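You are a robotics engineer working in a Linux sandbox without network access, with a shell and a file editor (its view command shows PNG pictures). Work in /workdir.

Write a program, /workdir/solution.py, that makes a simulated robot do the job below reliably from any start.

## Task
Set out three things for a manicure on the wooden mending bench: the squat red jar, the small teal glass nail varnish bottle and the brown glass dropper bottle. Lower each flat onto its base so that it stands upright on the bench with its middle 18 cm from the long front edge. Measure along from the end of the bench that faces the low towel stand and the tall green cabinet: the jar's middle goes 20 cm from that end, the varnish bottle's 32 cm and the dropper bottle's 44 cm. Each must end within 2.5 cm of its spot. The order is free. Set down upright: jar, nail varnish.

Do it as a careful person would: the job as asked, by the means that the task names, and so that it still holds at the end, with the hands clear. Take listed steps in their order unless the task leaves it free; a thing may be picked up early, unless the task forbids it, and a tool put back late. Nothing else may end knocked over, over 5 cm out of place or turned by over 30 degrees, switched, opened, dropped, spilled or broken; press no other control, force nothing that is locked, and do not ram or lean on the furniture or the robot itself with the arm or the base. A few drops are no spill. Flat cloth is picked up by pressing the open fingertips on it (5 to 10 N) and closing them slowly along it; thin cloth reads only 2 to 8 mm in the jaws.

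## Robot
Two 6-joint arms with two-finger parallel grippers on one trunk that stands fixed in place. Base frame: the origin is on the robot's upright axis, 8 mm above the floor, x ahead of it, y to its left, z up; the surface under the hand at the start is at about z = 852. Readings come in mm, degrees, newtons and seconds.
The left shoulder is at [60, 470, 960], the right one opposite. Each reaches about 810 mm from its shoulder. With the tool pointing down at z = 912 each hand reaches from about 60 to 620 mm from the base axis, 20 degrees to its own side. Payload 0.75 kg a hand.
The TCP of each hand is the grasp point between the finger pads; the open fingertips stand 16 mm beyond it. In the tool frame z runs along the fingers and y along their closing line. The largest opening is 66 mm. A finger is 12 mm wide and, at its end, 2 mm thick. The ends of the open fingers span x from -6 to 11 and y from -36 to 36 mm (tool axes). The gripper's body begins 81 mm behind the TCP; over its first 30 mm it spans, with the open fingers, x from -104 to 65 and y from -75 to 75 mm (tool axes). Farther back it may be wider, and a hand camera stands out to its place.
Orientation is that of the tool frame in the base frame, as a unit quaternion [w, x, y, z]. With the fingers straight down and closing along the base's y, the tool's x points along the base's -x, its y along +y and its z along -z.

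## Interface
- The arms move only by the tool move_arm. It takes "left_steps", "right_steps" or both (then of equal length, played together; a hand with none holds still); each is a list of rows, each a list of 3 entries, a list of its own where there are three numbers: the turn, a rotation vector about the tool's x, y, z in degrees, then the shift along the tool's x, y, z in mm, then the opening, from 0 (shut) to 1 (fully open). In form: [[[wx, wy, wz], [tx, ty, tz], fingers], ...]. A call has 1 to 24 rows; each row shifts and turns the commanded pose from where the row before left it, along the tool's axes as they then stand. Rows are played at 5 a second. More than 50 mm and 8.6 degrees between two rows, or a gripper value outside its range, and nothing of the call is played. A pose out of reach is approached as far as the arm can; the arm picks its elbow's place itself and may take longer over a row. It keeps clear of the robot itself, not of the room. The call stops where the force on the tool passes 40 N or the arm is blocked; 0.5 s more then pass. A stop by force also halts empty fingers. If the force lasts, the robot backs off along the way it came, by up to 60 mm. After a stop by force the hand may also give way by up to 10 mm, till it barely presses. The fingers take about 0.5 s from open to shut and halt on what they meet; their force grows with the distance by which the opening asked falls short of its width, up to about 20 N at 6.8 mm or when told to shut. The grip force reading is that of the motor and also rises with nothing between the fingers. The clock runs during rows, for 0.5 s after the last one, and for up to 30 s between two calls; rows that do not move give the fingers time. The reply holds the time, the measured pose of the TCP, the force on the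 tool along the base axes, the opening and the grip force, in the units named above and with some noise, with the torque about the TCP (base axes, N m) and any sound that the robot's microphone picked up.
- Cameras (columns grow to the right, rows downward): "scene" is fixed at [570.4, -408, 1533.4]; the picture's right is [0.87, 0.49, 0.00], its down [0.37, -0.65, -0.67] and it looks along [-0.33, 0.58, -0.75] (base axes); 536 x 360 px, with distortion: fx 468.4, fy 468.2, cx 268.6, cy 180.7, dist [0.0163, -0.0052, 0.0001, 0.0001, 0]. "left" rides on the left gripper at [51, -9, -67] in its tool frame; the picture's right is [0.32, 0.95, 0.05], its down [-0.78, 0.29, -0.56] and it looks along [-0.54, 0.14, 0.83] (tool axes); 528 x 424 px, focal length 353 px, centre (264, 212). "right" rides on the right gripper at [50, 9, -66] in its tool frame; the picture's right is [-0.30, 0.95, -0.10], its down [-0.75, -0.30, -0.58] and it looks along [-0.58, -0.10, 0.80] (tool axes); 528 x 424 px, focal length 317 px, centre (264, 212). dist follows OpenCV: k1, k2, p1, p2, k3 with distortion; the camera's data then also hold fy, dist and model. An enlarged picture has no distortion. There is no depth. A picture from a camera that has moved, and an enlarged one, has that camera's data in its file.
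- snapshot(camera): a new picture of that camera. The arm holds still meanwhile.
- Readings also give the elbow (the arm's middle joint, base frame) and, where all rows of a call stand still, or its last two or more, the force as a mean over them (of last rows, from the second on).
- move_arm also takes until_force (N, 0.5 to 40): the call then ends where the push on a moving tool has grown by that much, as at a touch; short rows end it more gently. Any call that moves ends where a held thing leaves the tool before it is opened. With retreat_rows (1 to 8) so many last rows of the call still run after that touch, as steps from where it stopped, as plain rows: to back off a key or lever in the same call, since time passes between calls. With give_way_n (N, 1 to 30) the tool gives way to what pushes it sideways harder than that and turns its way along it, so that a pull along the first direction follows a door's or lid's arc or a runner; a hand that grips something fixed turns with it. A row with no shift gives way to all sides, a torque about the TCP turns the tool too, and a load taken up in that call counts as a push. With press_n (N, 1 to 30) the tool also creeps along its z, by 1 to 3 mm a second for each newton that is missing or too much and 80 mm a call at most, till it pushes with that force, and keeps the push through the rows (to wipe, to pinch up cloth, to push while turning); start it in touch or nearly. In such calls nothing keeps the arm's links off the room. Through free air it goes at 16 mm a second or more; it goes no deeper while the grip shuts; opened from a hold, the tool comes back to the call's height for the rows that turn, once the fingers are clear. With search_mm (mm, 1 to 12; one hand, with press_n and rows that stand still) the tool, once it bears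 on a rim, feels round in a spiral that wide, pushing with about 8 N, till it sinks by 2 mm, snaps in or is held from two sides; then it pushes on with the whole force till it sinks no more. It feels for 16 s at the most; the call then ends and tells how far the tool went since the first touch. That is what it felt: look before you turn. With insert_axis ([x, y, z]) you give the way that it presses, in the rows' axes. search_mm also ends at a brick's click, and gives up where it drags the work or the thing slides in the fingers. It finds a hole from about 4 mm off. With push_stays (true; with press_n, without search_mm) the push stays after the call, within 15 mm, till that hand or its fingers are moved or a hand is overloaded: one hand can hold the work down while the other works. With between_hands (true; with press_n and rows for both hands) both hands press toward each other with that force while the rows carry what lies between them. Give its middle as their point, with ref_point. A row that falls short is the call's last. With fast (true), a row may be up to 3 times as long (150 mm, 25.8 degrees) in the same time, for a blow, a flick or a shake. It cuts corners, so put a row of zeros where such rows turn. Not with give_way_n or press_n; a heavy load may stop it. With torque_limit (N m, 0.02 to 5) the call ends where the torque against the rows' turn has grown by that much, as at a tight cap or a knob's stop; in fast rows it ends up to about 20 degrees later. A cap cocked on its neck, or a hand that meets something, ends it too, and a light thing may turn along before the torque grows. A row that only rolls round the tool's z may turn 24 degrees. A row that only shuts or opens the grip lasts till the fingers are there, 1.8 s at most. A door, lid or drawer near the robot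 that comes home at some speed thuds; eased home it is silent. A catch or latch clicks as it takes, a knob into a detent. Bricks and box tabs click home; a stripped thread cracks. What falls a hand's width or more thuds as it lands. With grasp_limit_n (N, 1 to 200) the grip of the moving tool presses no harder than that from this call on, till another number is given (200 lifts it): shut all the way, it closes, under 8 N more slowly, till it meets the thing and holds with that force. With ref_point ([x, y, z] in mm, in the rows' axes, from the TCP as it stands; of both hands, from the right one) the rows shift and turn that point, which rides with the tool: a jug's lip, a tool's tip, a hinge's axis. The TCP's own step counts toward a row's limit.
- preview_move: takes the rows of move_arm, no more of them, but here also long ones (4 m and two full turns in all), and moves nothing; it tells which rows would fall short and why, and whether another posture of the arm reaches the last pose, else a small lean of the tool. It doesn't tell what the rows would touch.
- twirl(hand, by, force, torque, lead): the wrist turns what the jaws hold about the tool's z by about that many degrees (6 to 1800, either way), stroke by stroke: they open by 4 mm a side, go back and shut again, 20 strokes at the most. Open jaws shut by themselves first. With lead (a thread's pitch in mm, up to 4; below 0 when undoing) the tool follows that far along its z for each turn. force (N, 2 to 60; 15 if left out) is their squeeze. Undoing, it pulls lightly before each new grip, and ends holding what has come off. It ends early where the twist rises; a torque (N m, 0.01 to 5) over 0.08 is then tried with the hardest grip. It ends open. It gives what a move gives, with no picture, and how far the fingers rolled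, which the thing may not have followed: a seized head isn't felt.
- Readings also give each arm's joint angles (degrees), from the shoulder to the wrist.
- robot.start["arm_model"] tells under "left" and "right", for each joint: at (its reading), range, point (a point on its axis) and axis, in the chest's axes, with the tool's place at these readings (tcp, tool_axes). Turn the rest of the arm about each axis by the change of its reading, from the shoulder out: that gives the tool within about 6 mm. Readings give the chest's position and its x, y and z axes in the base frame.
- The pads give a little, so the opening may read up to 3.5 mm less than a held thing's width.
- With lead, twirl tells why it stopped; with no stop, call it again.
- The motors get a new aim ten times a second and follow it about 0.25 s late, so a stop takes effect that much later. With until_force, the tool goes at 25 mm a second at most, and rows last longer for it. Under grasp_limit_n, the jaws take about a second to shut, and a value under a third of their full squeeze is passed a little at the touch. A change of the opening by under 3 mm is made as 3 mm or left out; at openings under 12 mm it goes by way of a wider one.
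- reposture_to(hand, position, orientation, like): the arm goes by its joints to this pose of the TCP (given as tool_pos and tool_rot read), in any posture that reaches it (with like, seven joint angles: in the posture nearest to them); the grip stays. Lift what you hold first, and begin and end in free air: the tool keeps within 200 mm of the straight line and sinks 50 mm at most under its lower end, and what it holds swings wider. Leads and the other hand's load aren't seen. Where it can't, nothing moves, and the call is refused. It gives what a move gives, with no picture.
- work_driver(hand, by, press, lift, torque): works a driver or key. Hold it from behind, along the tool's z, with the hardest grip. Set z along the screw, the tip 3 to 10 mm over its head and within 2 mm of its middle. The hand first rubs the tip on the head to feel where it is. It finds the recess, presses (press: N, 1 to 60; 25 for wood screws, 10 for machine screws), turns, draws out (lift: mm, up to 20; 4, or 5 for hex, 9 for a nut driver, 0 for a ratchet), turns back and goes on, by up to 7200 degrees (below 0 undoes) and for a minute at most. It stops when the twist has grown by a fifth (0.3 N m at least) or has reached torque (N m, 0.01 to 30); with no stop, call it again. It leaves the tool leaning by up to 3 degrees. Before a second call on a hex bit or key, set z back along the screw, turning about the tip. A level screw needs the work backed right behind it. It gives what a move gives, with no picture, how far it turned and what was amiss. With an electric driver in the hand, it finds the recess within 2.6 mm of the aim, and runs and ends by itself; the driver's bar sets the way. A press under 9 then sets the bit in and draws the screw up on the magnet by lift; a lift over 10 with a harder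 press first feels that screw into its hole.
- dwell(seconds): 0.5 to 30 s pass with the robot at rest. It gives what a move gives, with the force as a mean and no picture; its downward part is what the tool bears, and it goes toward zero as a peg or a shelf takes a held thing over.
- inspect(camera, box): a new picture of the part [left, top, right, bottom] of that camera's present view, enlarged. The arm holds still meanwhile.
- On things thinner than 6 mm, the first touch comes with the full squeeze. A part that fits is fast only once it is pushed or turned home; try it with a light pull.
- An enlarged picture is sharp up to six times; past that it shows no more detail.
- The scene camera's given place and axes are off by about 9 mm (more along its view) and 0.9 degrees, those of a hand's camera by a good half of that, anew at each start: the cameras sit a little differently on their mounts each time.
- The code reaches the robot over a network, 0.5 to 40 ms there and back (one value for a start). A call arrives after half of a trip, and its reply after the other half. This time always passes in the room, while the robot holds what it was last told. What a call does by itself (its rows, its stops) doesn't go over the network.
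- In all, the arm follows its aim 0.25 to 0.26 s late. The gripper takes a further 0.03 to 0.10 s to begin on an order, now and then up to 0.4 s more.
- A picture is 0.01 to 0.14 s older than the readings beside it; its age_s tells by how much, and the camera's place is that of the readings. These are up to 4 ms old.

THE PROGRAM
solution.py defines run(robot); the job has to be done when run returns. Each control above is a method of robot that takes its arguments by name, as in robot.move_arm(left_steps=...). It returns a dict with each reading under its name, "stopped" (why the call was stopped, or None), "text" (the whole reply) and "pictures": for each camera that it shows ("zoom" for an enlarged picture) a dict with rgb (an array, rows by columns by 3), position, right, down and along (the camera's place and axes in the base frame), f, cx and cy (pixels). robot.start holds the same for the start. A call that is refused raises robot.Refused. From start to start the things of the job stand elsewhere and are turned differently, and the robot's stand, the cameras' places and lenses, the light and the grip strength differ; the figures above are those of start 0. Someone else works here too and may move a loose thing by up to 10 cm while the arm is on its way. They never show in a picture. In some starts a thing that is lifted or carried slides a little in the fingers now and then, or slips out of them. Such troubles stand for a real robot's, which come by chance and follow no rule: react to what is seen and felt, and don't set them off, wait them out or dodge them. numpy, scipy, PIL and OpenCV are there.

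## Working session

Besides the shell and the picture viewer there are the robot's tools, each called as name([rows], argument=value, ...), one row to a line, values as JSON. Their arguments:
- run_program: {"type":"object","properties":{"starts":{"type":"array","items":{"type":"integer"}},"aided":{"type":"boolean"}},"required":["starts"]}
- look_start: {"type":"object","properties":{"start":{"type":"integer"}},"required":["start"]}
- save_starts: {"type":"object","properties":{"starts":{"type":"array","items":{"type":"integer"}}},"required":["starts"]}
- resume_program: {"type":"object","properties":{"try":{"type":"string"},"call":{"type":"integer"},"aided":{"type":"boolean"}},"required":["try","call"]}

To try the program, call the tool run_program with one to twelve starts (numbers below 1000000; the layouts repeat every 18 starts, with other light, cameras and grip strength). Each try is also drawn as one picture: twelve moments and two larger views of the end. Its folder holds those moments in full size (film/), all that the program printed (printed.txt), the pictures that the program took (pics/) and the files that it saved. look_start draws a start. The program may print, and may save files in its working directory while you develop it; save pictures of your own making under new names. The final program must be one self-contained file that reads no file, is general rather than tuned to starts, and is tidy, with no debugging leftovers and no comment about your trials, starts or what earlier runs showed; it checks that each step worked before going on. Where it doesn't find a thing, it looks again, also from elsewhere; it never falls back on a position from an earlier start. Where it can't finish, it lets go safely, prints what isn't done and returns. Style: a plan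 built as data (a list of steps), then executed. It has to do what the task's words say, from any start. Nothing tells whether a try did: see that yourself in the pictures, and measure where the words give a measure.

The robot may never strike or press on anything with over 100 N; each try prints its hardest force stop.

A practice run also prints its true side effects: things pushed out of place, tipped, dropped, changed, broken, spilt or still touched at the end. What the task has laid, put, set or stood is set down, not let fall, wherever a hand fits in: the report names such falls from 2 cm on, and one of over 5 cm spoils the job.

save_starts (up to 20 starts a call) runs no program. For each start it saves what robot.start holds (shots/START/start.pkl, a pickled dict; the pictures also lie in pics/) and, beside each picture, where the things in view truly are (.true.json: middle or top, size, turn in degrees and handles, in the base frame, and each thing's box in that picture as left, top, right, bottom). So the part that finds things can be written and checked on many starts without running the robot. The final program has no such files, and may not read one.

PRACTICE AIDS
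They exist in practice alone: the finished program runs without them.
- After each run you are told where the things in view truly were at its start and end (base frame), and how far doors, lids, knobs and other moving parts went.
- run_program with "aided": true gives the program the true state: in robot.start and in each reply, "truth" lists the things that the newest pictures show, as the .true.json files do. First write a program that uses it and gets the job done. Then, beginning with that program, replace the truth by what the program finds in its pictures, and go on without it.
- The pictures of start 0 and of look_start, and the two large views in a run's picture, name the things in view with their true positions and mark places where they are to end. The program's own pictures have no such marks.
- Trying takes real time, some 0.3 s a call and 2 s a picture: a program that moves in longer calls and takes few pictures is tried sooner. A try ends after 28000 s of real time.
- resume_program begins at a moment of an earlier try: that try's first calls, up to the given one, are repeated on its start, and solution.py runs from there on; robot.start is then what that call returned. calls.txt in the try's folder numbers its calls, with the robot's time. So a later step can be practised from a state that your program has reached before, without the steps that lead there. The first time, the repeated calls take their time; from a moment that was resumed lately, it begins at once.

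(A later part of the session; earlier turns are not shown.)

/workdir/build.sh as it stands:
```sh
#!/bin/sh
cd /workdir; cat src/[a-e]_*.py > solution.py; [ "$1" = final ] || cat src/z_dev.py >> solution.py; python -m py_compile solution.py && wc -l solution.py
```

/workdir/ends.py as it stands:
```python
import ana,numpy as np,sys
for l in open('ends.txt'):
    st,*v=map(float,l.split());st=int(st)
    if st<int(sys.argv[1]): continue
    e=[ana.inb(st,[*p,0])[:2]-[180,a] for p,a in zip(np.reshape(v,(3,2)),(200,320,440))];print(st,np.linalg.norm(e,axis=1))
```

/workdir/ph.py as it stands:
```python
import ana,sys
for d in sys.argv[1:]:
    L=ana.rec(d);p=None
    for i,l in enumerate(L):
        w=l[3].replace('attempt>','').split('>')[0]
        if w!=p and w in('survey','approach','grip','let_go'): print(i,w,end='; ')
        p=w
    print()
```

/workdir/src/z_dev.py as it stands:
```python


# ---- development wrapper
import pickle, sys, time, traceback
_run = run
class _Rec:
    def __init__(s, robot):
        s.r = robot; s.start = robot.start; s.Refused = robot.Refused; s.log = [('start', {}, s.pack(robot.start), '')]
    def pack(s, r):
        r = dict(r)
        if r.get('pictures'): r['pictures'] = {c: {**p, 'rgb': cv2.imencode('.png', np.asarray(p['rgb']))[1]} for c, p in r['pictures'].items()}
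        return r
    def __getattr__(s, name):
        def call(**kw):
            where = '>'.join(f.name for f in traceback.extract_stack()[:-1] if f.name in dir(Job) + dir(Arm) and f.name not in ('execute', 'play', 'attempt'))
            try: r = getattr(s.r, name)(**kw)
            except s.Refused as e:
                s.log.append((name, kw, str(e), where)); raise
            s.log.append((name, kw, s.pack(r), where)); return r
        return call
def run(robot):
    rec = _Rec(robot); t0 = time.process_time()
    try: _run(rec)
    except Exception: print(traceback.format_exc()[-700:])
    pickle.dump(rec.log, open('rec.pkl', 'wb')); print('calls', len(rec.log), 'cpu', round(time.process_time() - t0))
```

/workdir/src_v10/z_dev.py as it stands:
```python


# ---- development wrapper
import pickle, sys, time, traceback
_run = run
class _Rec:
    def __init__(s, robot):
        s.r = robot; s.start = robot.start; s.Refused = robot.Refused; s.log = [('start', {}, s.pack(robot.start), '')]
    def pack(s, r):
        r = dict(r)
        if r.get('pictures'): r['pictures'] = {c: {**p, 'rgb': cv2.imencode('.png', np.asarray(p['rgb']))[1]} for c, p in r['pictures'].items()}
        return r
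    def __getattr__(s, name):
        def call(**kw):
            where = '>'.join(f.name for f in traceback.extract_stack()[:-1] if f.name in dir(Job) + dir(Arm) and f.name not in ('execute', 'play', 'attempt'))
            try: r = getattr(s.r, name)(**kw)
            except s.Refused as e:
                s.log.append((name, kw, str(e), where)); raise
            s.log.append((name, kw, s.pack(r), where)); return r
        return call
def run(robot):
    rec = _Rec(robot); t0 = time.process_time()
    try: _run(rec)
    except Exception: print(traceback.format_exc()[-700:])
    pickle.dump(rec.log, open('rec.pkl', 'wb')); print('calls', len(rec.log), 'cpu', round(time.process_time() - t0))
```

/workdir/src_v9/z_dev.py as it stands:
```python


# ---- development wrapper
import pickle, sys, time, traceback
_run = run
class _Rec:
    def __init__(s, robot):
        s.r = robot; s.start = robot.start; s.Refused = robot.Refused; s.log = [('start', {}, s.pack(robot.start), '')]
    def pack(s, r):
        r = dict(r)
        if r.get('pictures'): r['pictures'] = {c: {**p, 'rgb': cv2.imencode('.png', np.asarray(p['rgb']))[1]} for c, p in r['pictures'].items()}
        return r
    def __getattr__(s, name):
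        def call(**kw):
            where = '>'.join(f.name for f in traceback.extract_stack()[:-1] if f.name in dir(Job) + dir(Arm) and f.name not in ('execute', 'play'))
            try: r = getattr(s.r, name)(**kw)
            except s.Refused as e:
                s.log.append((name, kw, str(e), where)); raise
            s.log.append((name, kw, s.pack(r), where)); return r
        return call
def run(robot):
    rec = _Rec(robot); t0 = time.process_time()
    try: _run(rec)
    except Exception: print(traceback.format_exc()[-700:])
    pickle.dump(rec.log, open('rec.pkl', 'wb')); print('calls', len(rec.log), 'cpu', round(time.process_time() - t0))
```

View /workdir/pics/a.png

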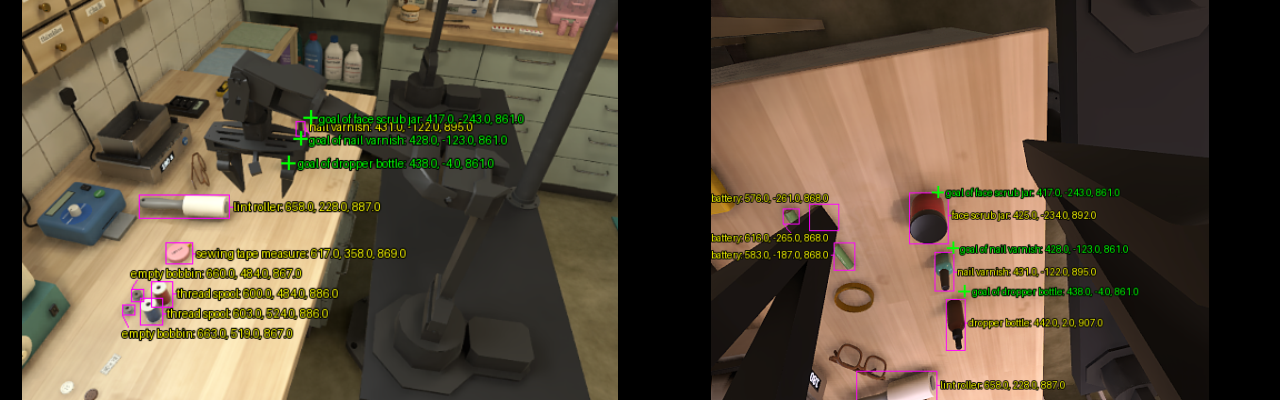

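run_program(starts=[1017,1018,1019,1020,1021,1022,1023,1024,1025])

```text
start 1017: the program ran to its end; ended at 360 s after 302 calls; force stops 0; side effects: none; picture: runs/023_start1017/film.png
truly, at the start (base frame, mm): face scrub jar middle [489.0, 62.0, 892.0], turned 68.0 degrees; nail varnish middle [437.0, 212.0, 894.0], turned 167.0 degrees; dropper bottle middle [358.0, -191.0, 906.0], turned 126.0 degrees; bangle middle [573.0, 90.0, 866.0], turned -177.0 degrees; folded glasses middle [595.0, 221.0, 881.0], turned -82.0 degrees; battery middle [595.0, -114.0, 867.0], turned -72.0 degrees; battery middle [590.0, -40.0, 867.0], turned -77.0 degrees; lint roller middle [606.0, 382.0, 886.0], turned -167.0 degrees; battery middle [635.0, -112.0, 867.0], turned -82.0 degrees; battery middle [630.0, -37.0, 867.0], turned -87.0 degrees
truly, at the end (base frame, mm): face scrub jar middle [438.0, -114.0, 892.0], turned 67.0 degrees; nail varnish middle [433.0, -1.0, 894.0], turned 167.0 degrees; dropper bottle middle [422.0, 122.0, 906.0], turned 126.0 degrees; lint roller middle [606.0, 382.0, 886.0], turned -167.0 degrees; sewing tape measure middle [546.0, 504.0, 868.0], turned -117.0 degrees; thread spool middle [511.0, 627.0, 885.0], turned -177.0 degrees; thread spool middle [509.0, 667.0, 885.0], turned -177.0 degrees; folded glasses middle [595.0, 221.0, 881.0], turned -82.0 degrees; empty bobbin middle [571.0, 636.0, 866.0], turned -177.0 degrees
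truly, parts that move: battery test button slides from 0 (shut) to 3 (open) mm: -0 at the start, -0 to -0 on the way, -0 at the end; ultrasonic cleaner button slides from 0 (shut) to 3 (open) mm: -0 at the start, -0 to -0 on the way, -0 at the end; top right bench drawer slides from 0 (shut) to 408 (open) mm: 0 at the start, 0 to 0 on the way, 0 at the end; battery charger front contact spring slides from 0 (shut) to 4 (open) mm: -0 at the start, -0 to -0 on the way, -0 at the end; battery tester front contact spring slides from 0 (shut) to 4 (open) mm: -0 at the start, -0 to -0 on the way, -0 at the end; second right bench drawer slides from 0 (shut) to 408 (open) mm: 0 at the start, 0 to 0 on the way, 0 at the end; battery charger middle contact spring slides from 0 (shut) to 4 (open) mm: -0 at the start, -0 to -0 on the way, -0 at the end; label print button slides from 0 (shut) to 3 (open) mm: -0 at the start, -0 to -0 on the way, -0 at the end
carry: the jar has slid in the jaws

start 1018: the program ran to its end; ended at 308 s after 258 calls; force stops 0; side effects: none; picture: runs/023_start1018/film.png
truly, at the start (base frame, mm): face scrub jar middle [289.0, 114.0, 890.0], turned -44.0 degrees; nail varnish middle [409.0, 223.0, 892.0], turned -179.0 degrees; dropper bottle middle [369.0, -48.0, 903.0], turned 25.0 degrees; battery middle [576.0, -73.0, 864.0], turned -79.0 degrees; folded glasses middle [590.0, 187.0, 878.0], turned -84.0 degrees; battery middle [577.0, -148.0, 864.0], turned -74.0 degrees; bangle middle [599.0, 36.0, 863.0], turned -139.0 degrees; battery middle [616.0, -72.0, 864.0], turned -89.0 degrees; battery middle [617.0, -147.0, 864.0], turned -84.0 degrees; lint roller middle [606.0, 347.0, 883.0], turned -169.0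 degrees
truly, at the end (base frame, mm): face scrub jar middle [419.0, -147.0, 890.0], turned -45.0 degrees; nail varnish middle [421.0, -32.0, 892.0], turned -179.0 degrees; dropper bottle middle [410.0, 91.0, 903.0], turned 23.0 degrees; sewing tape measure middle [550.0, 472.0, 865.0], turned -119.0 degrees; lint roller middle [606.0, 347.0, 883.0], turned -169.0 degrees; thread spool middle [520.0, 595.0, 882.0], turned -179.0 degrees; thread spool middle [519.0, 635.0, 882.0], turned -179.0 degrees; empty bobbin middle [580.0, 602.0, 863.0], turned -179.0 degrees; folded glasses middle [590.0, 187.0, 878.0], turned -84.0 degrees
truly, parts that move: battery test button slides from 0 (shut) to 3 (open) mm: -0 at the start, -0 to -0 on the way, -0 at the end; ultrasonic cleaner button slides from 0 (shut) to 3 (open) mm: -0 at the start, -0 to -0 on the way, -0 at the end; battery charger front contact spring slides from 0 (shut) to 4 (open) mm: -0 at the start, -0 to -0 on the way, -0 at the end; top right bench drawer slides from 0 (shut) to 408 (open) mm: 0 at the start, 0 to 0 on the way, 0 at the end; battery charger middle contact spring slides from 0 (shut) to 4 (open) mm: -0 at the start, -0 to -0 on the way, -0 at the end; battery tester front contact spring slides from 0 (shut) to 4 (open) mm: -0 at the start, -0 to -0 on the way, -0 at the end
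approach: the jar is not seen from close by
let_go: the jar is not where it was

start 1019: the program ran to its end; ended at 238 s after 197 calls; force stops 0; side effects: none; picture: runs/023_start1019/film.png
truly, at the start (base frame, mm): face scrub jar middle [350.0, -93.0, 881.0], turned -42.0 degrees; nail varnish middle [533.0, 161.0, 884.0], turned -167.0 degrees; dropper bottle middle [458.0, -77.0, 897.0], turned -160.0 degrees; bangle middle [569.0, 51.0, 857.0], turned 180.0 degrees; battery middle [545.0, -57.0, 857.0], turned -70.0 degrees; folded glasses middle [600.0, 181.0, 872.0], turned -85.0 degrees; battery middle [577.0, -154.0, 857.0], turned -75.0 degrees; battery middle [618.0, -79.0, 857.0], turned -90.0 degrees; battery middle [617.0, -154.0, 857.0], turned -85.0 degrees; lint roller middle [621.0, 341.0, 877.0], turned -170.0 degrees
truly, at the end (base frame, mm): face scrub jar middle [420.0, -148.0, 881.0], turned -41.0 degrees; nail varnish middle [419.0, -29.0, 884.0], turned -167.0 degrees; dropper bottle middle [417.0, 93.0, 897.0], turned -161.0 degrees; sewing tape measure middle [569.0, 467.0, 858.0], turned -120.0 degrees; lint roller middle [621.0, 341.0, 877.0], turned -170.0 degrees; folded glasses middle [600.0, 181.0, 872.0], turned -85.0 degrees
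truly, parts that move: battery test button slides from 0 (shut) to 3 (open) mm: -0 at the start, -0 to -0 on the way, -0 at the end; top right bench drawer slides from 0 (shut) to 408 (open) mm: 0 at the start, 0 to 0 on the way, 0 at the end; battery tester front contact spring slides from 0 (shut) to 4 (open) mm: -0 at the start, -0 to -0 on the way, -0 at the end; ultrasonic cleaner button slides from 0 (shut) to 3 (open) mm: -0 at the start, -0 to -0 on the way, -0 at the end; battery charger front contact spring slides from 0 (shut) to 4 (open) mm: -0 at the start, -0 to -0 on the way, -0 at the end; battery charger middle contact spring slides from 0 (shut) to 4 (open) mm: -0 at the start, -0 to -0 on the way, -0 at the end; battery charger back contact spring slides from 0 (shut) to 4 (open) mm: -0 at the start, -0 to -0 on the way, -0 at the end; second right bench drawer slides from 0 (shut) to 408 (open) mm: 0 at the start, 0 to 0 on the way, 0 at the end

start 1020: the program ran to its end; ended at 217 s after 186 calls; force stops 0; side effects: none; picture: runs/023_start1020/film.png
truly, at the start (base frame, mm): face scrub jar middle [441.0, -25.0, 897.0], turned -161.0 degrees; nail varnish middle [424.0, 112.0, 901.0], turned -33.0 degrees; dropper bottle middle [279.0, -135.0, 914.0], turned 1.0 degrees; battery middle [548.0, -156.0, 874.0], turned -80.0 degrees; battery middle [555.0, -81.0, 874.0], turned -85.0 degrees; battery middle [588.0, -159.0, 874.0], turned -90.0 degrees; bangle middle [556.0, 49.0, 874.0], turned 175.0 degrees; battery middle [595.0, -85.0, 874.0], turned -95.0 degrees; folded glasses middle [597.0, 176.0, 888.0], turned -90.0 degrees; battery test button middle [663.0, -251.0, 891.0], slid to -0.0 (shut 0.0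, open 3.0); battery tester middle [693.0, -254.0, 883.0], turned -95.0 degrees; lint roller middle [631.0, 334.0, 893.0], turned -175.0 degrees
truly, at the end (base frame, mm): face scrub jar middle [393.0, -137.0, 897.0], turned -162.0 degrees; nail varnish middle [402.0, -16.0, 901.0], turned -34.0 degrees; dropper bottle middle [414.0, 105.0, 914.0], turned 2.0 degrees; lint roller middle [631.0, 334.0, 893.0], turned -175.0 degrees; sewing tape measure middle [590.0, 464.0, 875.0], turned -125.0 degrees; empty bobbin middle [633.0, 590.0, 873.0], turned 175.0 degrees; battery middle [548.0, -156.0, 874.0], turned -80.0 degrees; battery test button middle [663.0, -251.0, 891.0], slid to -0.0 (shut 0.0, open 3.0); folded glasses middle [597.0, 176.0, 888.0], turned -90.0 degrees; battery middle [588.0, -159.0, 874.0], turned -90.0 degrees
truly, parts that move: battery test button slides from 0 (shut) to 3 (open) mm: -0 at the start, -0 to -0 on the way, -0 at the end; battery tester front contact spring slides from 0 (shut) to 4 (open) mm: -0 at the start, -0 to -0 on the way, -0 at the end; top right bench drawer slides from 0 (shut) to 408 (open) mm: 0 at the start, 0 to 0 on the way, 0 at the end; ultrasonic cleaner button slides from 0 (shut) to 3 (open) mm: -0 at the start, -0 to -0 on the way, -0 at the end; battery charger front contact spring slides from 0 (shut) to 4 (open) mm: -0 at the start, -0 to -0 on the way, -0 at the end; second right bench drawer slides from 0 (shut) to 408 (open) mm: 0 at the start, 0 to 0 on the way, 0 at the end

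start 1021: the program ran to its end; ended at 335 s after 270 calls; force stops 0; side effects: none; picture: runs/023_start1021/film.png
truly, at the start (base frame, mm): face scrub jar middle [317.0, 145.0, 882.0], turned 105.0 degrees; nail varnish middle [545.0, 213.0, 889.0], turned 178.0 degrees; dropper bottle middle [313.0, -32.0, 896.0], turned -8.0 degrees; battery middle [568.0, -180.0, 857.0], turned -81.0 degrees; battery middle [577.0, -105.0, 857.0], turned -86.0 degrees; folded glasses middle [625.0, 151.0, 871.0], turned -91.0 degrees; bangle middle [581.0, 25.0, 856.0], turned 174.0 degrees; lint roller middle [663.0, 308.0, 876.0], turned -176.0 degrees; battery middle [608.0, -184.0, 857.0], turned -91.0 degrees; battery middle [616.0, -110.0, 857.0], turned -96.0 degrees
truly, at the end (base frame, mm): face scrub jar middle [414.0, -155.0, 882.0], turned 103.0 degrees; nail varnish middle [428.0, -37.0, 889.0], turned 179.0 degrees; dropper bottle middle [438.0, 84.0, 896.0], turned -8.0 degrees; sewing tape measure middle [624.0, 439.0, 858.0], turned -126.0 degrees; lint roller middle [663.0, 308.0, 876.0], turned -176.0 degrees; battery middle [568.0, -180.0, 857.0], turned -81.0 degrees; battery test button middle [680.0, -278.0, 874.0], slid to -0.0 (shut 0.0, open 3.0)
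truly, parts that move: battery test button slides from 0 (shut) to 3 (open) mm: -0 at the start, -0 to -0 on the way, -0 at the end; top right bench drawer slides from 0 (shut) to 408 (open) mm: 0 at the start, 0 to 0 on the way, 0 at the end; second right bench drawer slides from 0 (shut) to 408 (open) mm: 0 at the start, 0 to 0 on the way, 0 at the end; ultrasonic cleaner button slides from 0 (shut) to 3 (open) mm: -0 at the start, -0 to -0 on the way, -0 at the end; battery tester front contact spring slides from 0 (shut) to 4 (open) mm: -0 at the start, -0 to -0 on the way, -0 at the end; battery charger front contact spring slides from 0 (shut) to 4 (open) mm: -0 at the start, -0 to -0 on the way, -0 at the end; label print button slides from 0 (shut) to 3 (open) mm: -0 at the start, -0 to -0 on the way, -0 at the end; label text dial turns from 0 (shut) to 180 (open) degrees: 0 at the start, 0 to 0 on the way, 0 at the end
carry: the nail varnish has slid in the jaws

start 1022: the program ran to its end; ended at 223 s after 193 calls; force stops 0; side effects: none; picture: runs/023_start1022/film.png
truly, at the start (base frame, mm): face scrub jar middle [324.0, -13.0, 891.0], turned -134.0 degrees; nail varnish middle [312.0, 194.0, 898.0], turned -173.0 degrees; dropper bottle middle [425.0, -75.0, 906.0], turned 95.0 degrees; bangle middle [559.0, 46.0, 866.0], turned 178.0 degrees; folded glasses middle [593.0, 175.0, 881.0], turned -87.0 degrees; battery middle [565.0, -84.0, 867.0], turned -82.0 degrees; battery middle [562.0, -159.0, 867.0], turned -77.0 degrees; lint roller middle [618.0, 334.0, 886.0], turned -172.0 degrees; battery middle [605.0, -85.0, 867.0], turned -92.0 degrees; battery middle [602.0, -160.0, 867.0], turned -87.0 degrees
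truly, at the end (base frame, mm): face scrub jar middle [403.0, -147.0, 891.0], turned -134.0 degrees; mending bench top [553.0, 797.0, 860.0], turned -92.0 degrees; nail varnish middle [410.0, -30.0, 898.0], turned -172.0 degrees; dropper bottle middle [410.0, 92.0, 906.0], turned 94.0 degrees; sewing tape measure middle [570.0, 462.0, 868.0], turned -122.0 degrees; lint roller middle [618.0, 334.0, 886.0], turned -172.0 degrees; thread spool middle [547.0, 587.0, 885.0], turned 178.0 degrees; thread spool middle [548.0, 627.0, 885.0], turned 178.0 degrees; folded glasses middle [593.0, 175.0, 881.0], turned -87.0 degrees; battery middle [562.0, -159.0, 867.0], turned -77.0 degrees
truly, parts that move: battery test button slides from 0 (shut) to 3 (open) mm: -0 at the start, -0 to -0 on the way, -0 at the end; top right bench drawer slides from 0 (shut) to 408 (open) mm: 0 at the start, 0 to 0 on the way, 0 at the end; ultrasonic cleaner button slides from 0 (shut) to 3 (open) mm: -0 at the start, -0 to -0 on the way, -0 at the end; battery charger front contact spring slides from 0 (shut) to 4 (open) mm: -0 at the start, -0 to -0 on the way, -0 at the end; battery charger middle contact spring slides from 0 (shut) to 4 (open) mm: -0 at the start, -0 to -0 on the way, -0 at the end; battery tester front contact spring slides from 0 (shut) to 4 (open) mm: -0 at the start, -0 to -0 on the way, -0 at the end; second right bench drawer slides from 0 (shut) to 408 (open) mm: 0 at the start, 0 to 0 on the way, 0 at the end

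start 1023: the program ran to its end; ended at 409 s after 336 calls; force stops 0; side effects: none; picture: runs/023_start1023/film.png
truly, at the start (base frame, mm): face scrub jar middle [421.0, -17.0, 885.0], turned -157.0 degrees; mending bench top [490.0, 695.0, 853.0], turned -85.0 degrees; nail varnish middle [427.0, 198.0, 890.0], turned -104.0 degrees; dropper bottle middle [318.0, -227.0, 899.0], turned 6.0 degrees; battery middle [612.0, -178.0, 859.0], turned -75.0 degrees; battery middle [619.0, -252.0, 859.0], turned -70.0 degrees; bangle middle [587.0, -76.0, 859.0], turned 142.0 degrees; folded glasses middle [607.0, 83.0, 873.0], turned -80.0 degrees; battery middle [651.0, -174.0, 859.0], turned -85.0 degrees; lint roller middle [613.0, 244.0, 878.0], turned -165.0 degrees; battery middle [658.0, -249.0, 859.0], turned -80.0 degrees; sewing tape measure middle [549.0, 365.0, 860.0], turned -115.0 degrees
truly, at the end (base frame, mm): face scrub jar middle [463.0, -260.0, 885.0], turned -156.0 degrees; mending bench top [490.0, 695.0, 853.0], turned -85.0 degrees; nail varnish middle [450.0, -142.0, 890.0], turned -104.0 degrees; dropper bottle middle [437.0, -23.0, 899.0], turned 6.0 degrees; thread spool middle [510.0, 486.0, 878.0], turned -175.0 degrees; thread spool middle [506.0, 526.0, 878.0], turned -175.0 degrees; sewing tape measure middle [549.0, 365.0, 860.0], turned -115.0 degrees; empty bobbin middle [569.0, 496.0, 858.0], turned -175.0 degrees; empty bobbin middle [566.0, 531.0, 858.0], turned -175.0 degrees; lint roller middle [613.0, 244.0, 878.0], turned -165.0 degrees; size tab middle [526.0, 638.0, 853.0], turned -95.0 degrees; battery middle [619.0, -252.0, 859.0], turned -70.0 degrees; coat button middle [520.0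, 698.0, 854.0], turned -175.0 degrees; sewing machine power switch middle [680.0, 597.0, 891.0], turned to -10.0 degrees (shut -10.0, open 10.0)
truly, parts that move: sewing machine power switch turns from -10 (shut) to 10 (open) degrees: -10 at the start, -10 to -10 on the way, -10 at the end; ultrasonic cleaner button slides from 0 (shut) to 3 (open) mm: -0 at the start, -0 to -0 on the way, -0 at the end; battery test button slides from 0 (shut) to 3 (open) mm: -0 at the start, -0 to -0 on the way, -0 at the end; bobbin winder slides from 0 (shut) to 14 (open) mm: 0 at the start, 0 to 0 on the way, 0 at the end; sewing machine run switch turns from -10 (shut) to 10 (open) degrees: -10 at the start, -10 to -10 on the way, -10 at the end; sewing machine handwheel turns from 0 (shut) to 360 (open) degrees: 0 at the start, 0 to 0 on the way, 0 at the end; top right bench drawer slides from 0 (shut) to 408 (open) mm: 0 at the start, 0 to 0 on the way, 0 at the end; label print button slides from 0 (shut) to 3 (open) mm: -0 at the start, -0 to -0 on the way, -0 at the end
approach: the jar is not where it was
carry: the nail varnish has slid in the jaws

start 1024: the program ran to its end; ended at 314 s after 264 calls; force stops 0; side effects: none; picture: runs/023_start1024/film.png
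truly, at the start (base frame, mm): face scrub jar middle [466.0, 39.0, 887.0], turned 62.0 degrees; mending bench top [548.0, 789.0, 856.0], turned -91.0 degrees; nail varnish middle [341.0, 223.0, 894.0], turned -79.0 degrees; dropper bottle middle [417.0, -86.0, 902.0], turned 157.0 degrees; battery middle [576.0, -92.0, 863.0], turned -81.0 degrees; battery middle [575.0, -167.0, 863.0], turned -76.0 degrees; folded glasses middle [600.0, 168.0, 877.0], turned -86.0 degrees; battery middle [616.0, -92.0, 863.0], turned -91.0 degrees; battery middle [615.0, -167.0, 863.0], turned -86.0 degrees; lint roller middle [622.0, 328.0, 882.0], turned -171.0 degrees
truly, at the end (base frame, mm): face scrub jar middle [416.0, -159.0, 887.0], turned 61.0 degrees; mending bench top [548.0, 789.0, 856.0], turned -91.0 degrees; nail varnish middle [419.0, -39.0, 894.0], turned -80.0 degrees; dropper bottle middle [418.0, 82.0, 902.0], turned 157.0 degrees; sewing tape measure middle [571.0, 454.0, 864.0], turned -121.0 degrees; thread spool middle [545.0, 579.0, 881.0], turned 179.0 degrees; lint roller middle [622.0, 328.0, 882.0], turned -171.0 degrees; thread spool middle [546.0, 619.0, 881.0], turned 179.0 degrees; empty bobbin middle [605.0, 583.0, 862.0], turned 179.0 degrees; empty bobbin middle [606.0, 618.0, 862.0], turned 179.0 degrees; battery middle [575.0, -167.0, 863.0], turned -76.0 degrees; folded glasses middle [600.0, 168.0, 877.0], turned -86.0 degrees
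truly, parts that move: battery test button slides from 0 (shut) to 3 (open) mm: -0 at the start, -0 to -0 on the way, -0 at the end; ultrasonic cleaner button slides from 0 (shut) to 3 (open) mm: -0 at the start, -0 to -0 on the way, -0 at the end; top right bench drawer slides from 0 (shut) to 408 (open) mm: 0 at the start, 0 to 0 on the way, 0 at the end; battery tester front contact spring slides from 0 (shut) to 4 (open) mm: -0 at the start, -0 to -0 on the way, -0 at the end; second right bench drawer slides from 0 (shut) to 408 (open) mm: 0 at the start, 0 to 0 on the way, 0 at the end; battery charger front contact spring slides from 0 (shut) to 4 (open) mm: -0 at the start, -0 to -0 on the way, -0 at the end
carry: the nail varnish has slid in the jaws

start 1025: the program ran to its end; ended at 222 s after 194 calls; force stops 0; side effects: none; picture: runs/023_start1025/film.png
truly, at the start (base frame, mm): face scrub jar middle [415.0, 15.0, 888.0], turned -78.0 degrees; nail varnish middle [545.0, 114.0, 895.0], turned 156.0 degrees; dropper bottle middle [291.0, -108.0, 903.0], turned 85.0 degrees; battery middle [575.0, -177.0, 864.0], turned -79.0 degrees; battery middle [580.0, -102.0, 864.0], turned -84.0 degrees; battery middle [614.0, -180.0, 864.0], turned -89.0 degrees; battery middle [620.0, -105.0, 864.0], turned -94.0 degrees; bangle middle [580.0, 28.0, 863.0], turned 176.0 degrees; folded glasses middle [619.0, 156.0, 878.0], turned -89.0 degrees; battery test button middle [690.0, -271.0, 880.0], slid to -0.0 (shut 0.0, open 3.0); lint roller middle [651.0, 314.0, 883.0], turned -174.0 degrees
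truly, at the end (base frame, mm): face scrub jar middle [418.0, -160.0, 888.0], turned -78.0 degrees; nail varnish middle [425.0, -42.0, 895.0], turned 156.0 degrees; dropper bottle middle [435.0, 79.0, 903.0], turned 85.0 degrees; sewing tape measure middle [608.0, 443.0, 865.0], turned -124.0 degrees; lint roller middle [651.0, 314.0, 883.0], turned -174.0 degrees; battery middle [575.0, -177.0, 864.0], turned -79.0 degrees
truly, parts that move: battery test button slides from 0 (shut) to 3 (open) mm: -0 at the start, -0 to -0 on the way, -0 at the end; top right bench drawer slides from 0 (shut) to 408 (open) mm: 0 at the start, 0 to 0 on the way, 0 at the end; battery tester front contact spring slides from 0 (shut) to 4 (open) mm: -0 at the start, -0 to -0 on the way, -0 at the end; ultrasonic cleaner button slides from 0 (shut) to 3 (open) mm: -0 at the start, -0 to -0 on the way, -0 at the end; battery charger front contact spring slides from 0 (shut) to 4 (open) mm: -0 at the start, -0 to -0 on the way, -0 at the end; label print button slides from 0 (shut) to 3 (open) mm: -0 at the start, -0 to -0 on the way, -0 at the end; label printer switch turns from -10 (shut) to 10 (open) degrees: -10 at the start, -10 to -10 on the way, -10 at the end; label text dial turns from 0 (shut) to 180 (open) degrees: 0 at the start, 0 to 0 on the way, 0 at the end
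```

```bash
cd /workdir && cat >> ends.txt <<'E'
1017 438 -114 433 -1 422 122
1018 419 -147 421 -32 410 91
1019 420 -148 419 -29 417 93
1020 393 -137 402 -16 414 105
1021 414 -155 428 -37 438 84
1022 403 -147 410 -30 410 92
1023 463 -260 450 -142 437 -23
1024 416 -159 419 -39 418 82
1025 418 -160 425 -42 435 79
E
python ends.py 1017; ./build.sh
```

```text
1017 [5.7 5.8 1.7]
1018 [1.8 7.9 2.4]
1019 [2.7 1.5 2.2]
1020 [3.7 2.7 4.9]
1021 [4.7 5.  3. ]
1022 [2.  3.8 1. ]
1023 [4.5 2.2 0.4]
1024 [0.9 2.2 1.1]
1025 [2.4 1.5 2.1]
1421 solution.py
```

run_program(starts=[1014,1018], aided=true)

```text
start 1014: the program ran to its end; ended at 575 s after 447 calls; force stops 0; side effects: none; picture: runs/024_start1014/film.png
truly, at the start (base frame, mm): face scrub jar middle [479.0, 33.0, 892.0], turned 136.0 degrees; mending bench top [618.0, 694.0, 861.0], turned -95.0 degrees; nail varnish middle [384.0, 154.0, 895.0], turned -89.0 degrees; dropper bottle middle [406.0, -166.0, 907.0], turned 167.0 degrees; thread spool middle [603.0, 524.0, 886.0], turned 175.0 degrees; battery middle [583.0, -187.0, 868.0], turned -85.0 degrees; battery middle [576.0, -261.0, 868.0], turned -80.0 degrees; size tab middle [643.0, 631.0, 862.0], turned -105.0 degrees; coat button middle [648.0, 691.0, 863.0], turned 175.0 degrees; thread spool middle [600.0, 484.0, 886.0], turned 175.0 degrees; bangle middle [606.0, -88.0, 867.0], turned -143.0 degrees; battery middle [623.0, -190.0, 868.0], turned -95.0 degrees; battery middle [616.0, -265.0, 868.0], turned -90.0 degrees; coat button middle [698.0, 687.0, 863.0], turned 175.0 degrees; empty bobbin middle [663.0, 519.0, 867.0], turned 175.0 degrees; empty bobbin middle [660.0, 484.0, 867.0], turned 175.0 degrees
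truly, at the end (base frame, mm): face scrub jar middle [422.0, -239.0, 892.0], turned 134.0 degrees; mending bench top [618.0, 694.0, 861.0], turned -95.0 degrees; nail varnish middle [431.0, -120.0, 895.0], turned -82.0 degrees; dropper bottle middle [441.0, -6.0, 907.0], turned 169.0 degrees; thread spool middle [600.0, 484.0, 886.0], turned 175.0 degrees; thread spool middle [603.0, 524.0, 886.0], turned 175.0 degrees; sewing tape measure middle [617.0, 358.0, 869.0], turned -125.0 degrees; battery middle [576.0, -261.0, 868.0], turned -80.0 degrees; battery middle [616.0, -265.0, 868.0], turned -90.0 degrees; empty bobbin middle [660.0, 484.0, 867.0], turned 175.0 degrees; lint roller middle [658.0, 228.0, 887.0], turned -175.0 degrees; empty bobbin middle [663.0, 519.0, 867.0], turned 175.0 degrees; battery test button middle [691.0, -356.0, 885.0], slid to -0.0 (shut 0.0, open 3.0); battery middle [583.0, -187.0, 868.0], turned -85.0 degrees
truly, parts that move: battery test button slides from 0 (shut) to 3 (open) mm: -0 at the start, -0 to -0 on the way, -0 at the end; top right bench drawer slides from 0 (shut) to 408 (open) mm: 0 at the start, 0 to 0 on the way, 0 at the end; ultrasonic cleaner button slides from 0 (shut) to 3 (open) mm: -0 at the start, -0 to -0 on the way, -0 at the end; second right bench drawer slides from 0 (shut) to 408 (open) mm: 0 at the start, 0 to 0 on the way, 0 at the end; battery tester front contact spring slides from 0 (shut) to 4 (open) mm: -0 at the start, -0 to -0 on the way, -0 at the end
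carry: the dropper bottle has slid in the jaws
carry: the dropper bottle has slid in the jaws
lift: stopped in row 5 (left hand): the held thing left the tool; the commanded pose is now the measured one
let_go: stopped in row 1 (left hand): the held thing left the tool; the commanded pose is now the measured one
calls 448 cpu 145

start 1018: the program ran to its end; ended at 294 s after 241 calls; force stops 0; side effects: none; picture: runs/024_start1018/film.png
truly, at the start (base frame, mm): face scrub jar middle [289.0, 114.0, 890.0], turned -44.0 degrees; nail varnish middle [409.0, 223.0, 892.0], turned -179.0 degrees; dropper bottle middle [369.0, -48.0, 903.0], turned 25.0 degrees; battery middle [576.0, -73.0, 864.0], turned -79.0 degrees; folded glasses middle [590.0, 187.0, 878.0], turned -84.0 degrees; battery middle [577.0, -148.0, 864.0], turned -74.0 degrees; bangle middle [599.0, 36.0, 863.0], turned -139.0 degrees; battery middle [616.0, -72.0, 864.0], turned -89.0 degrees; battery middle [617.0, -147.0, 864.0], turned -84.0 degrees; lint roller middle [606.0, 347.0, 883.0], turned -169.0 degrees
truly, at the end (base frame, mm): face scrub jar middle [420.0, -148.0, 890.0], turned -45.0 degrees; nail varnish middle [419.0, -27.0, 892.0], turned -178.0 degrees; dropper bottle middle [413.0, 93.0, 903.0], turned 24.0 degrees; sewing tape measure middle [550.0, 472.0, 865.0], turned -119.0 degrees; lint roller middle [606.0, 347.0, 883.0], turned -169.0 degrees; thread spool middle [520.0, 595.0, 882.0], turned -179.0 degrees; thread spool middle [519.0, 635.0, 882.0], turned -179.0 degrees; empty bobbin middle [580.0, 602.0, 863.0], turned -179.0 degrees; empty bobbin middle [579.0, 637.0, 863.0], turned -179.0 degrees; folded glasses middle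 [590.0, 187.0, 878.0], turned -84.0 degrees
truly, parts that move: battery test button slides from 0 (shut) to 3 (open) mm: -0 at the start, -0 to -0 on the way, -0 at the end; ultrasonic cleaner button slides from 0 (shut) to 3 (open) mm: -0 at the start, -0 to -0 on the way, -0 at the end; top right bench drawer slides from 0 (shut) to 408 (open) mm: 0 at the start, 0 to 0 on the way, 0 at the end; battery charger front contact spring slides from 0 (shut) to 4 (open) mm: -0 at the start, -0 to -0 on the way, -0 at the end; battery charger middle contact spring slides from 0 (shut) to 4 (open) mm: -0 at the start, -0 to -0 on the way, -0 at the end
approach: the jar is not where it was
let_go: the jar is not where it was
let_go: the jar is not where it was
calls 242 cpu 68
```

```bash
cd /workdir && ./build.sh final; cmp solution.py final_v1.py && echo same; wc -l solution.py; python ph.py 024_start1014 | tail -80
```

```text
1396 solution.py
same
1396 solution.py
1 survey; 20 approach; 35 grip; 60 survey; 79 approach; 95 grip; 120 survey; 139 approach; 156 grip; 175 let_go; 186 approach; 204 grip; 229 let_go; 239 approach; 257 grip; 276 let_go; 287 approach; 302 grip; 315 survey; 334 approach; 349 grip; 371 let_go; 383 approach; 399 grip; 419 let_go; 429 survey; 
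```

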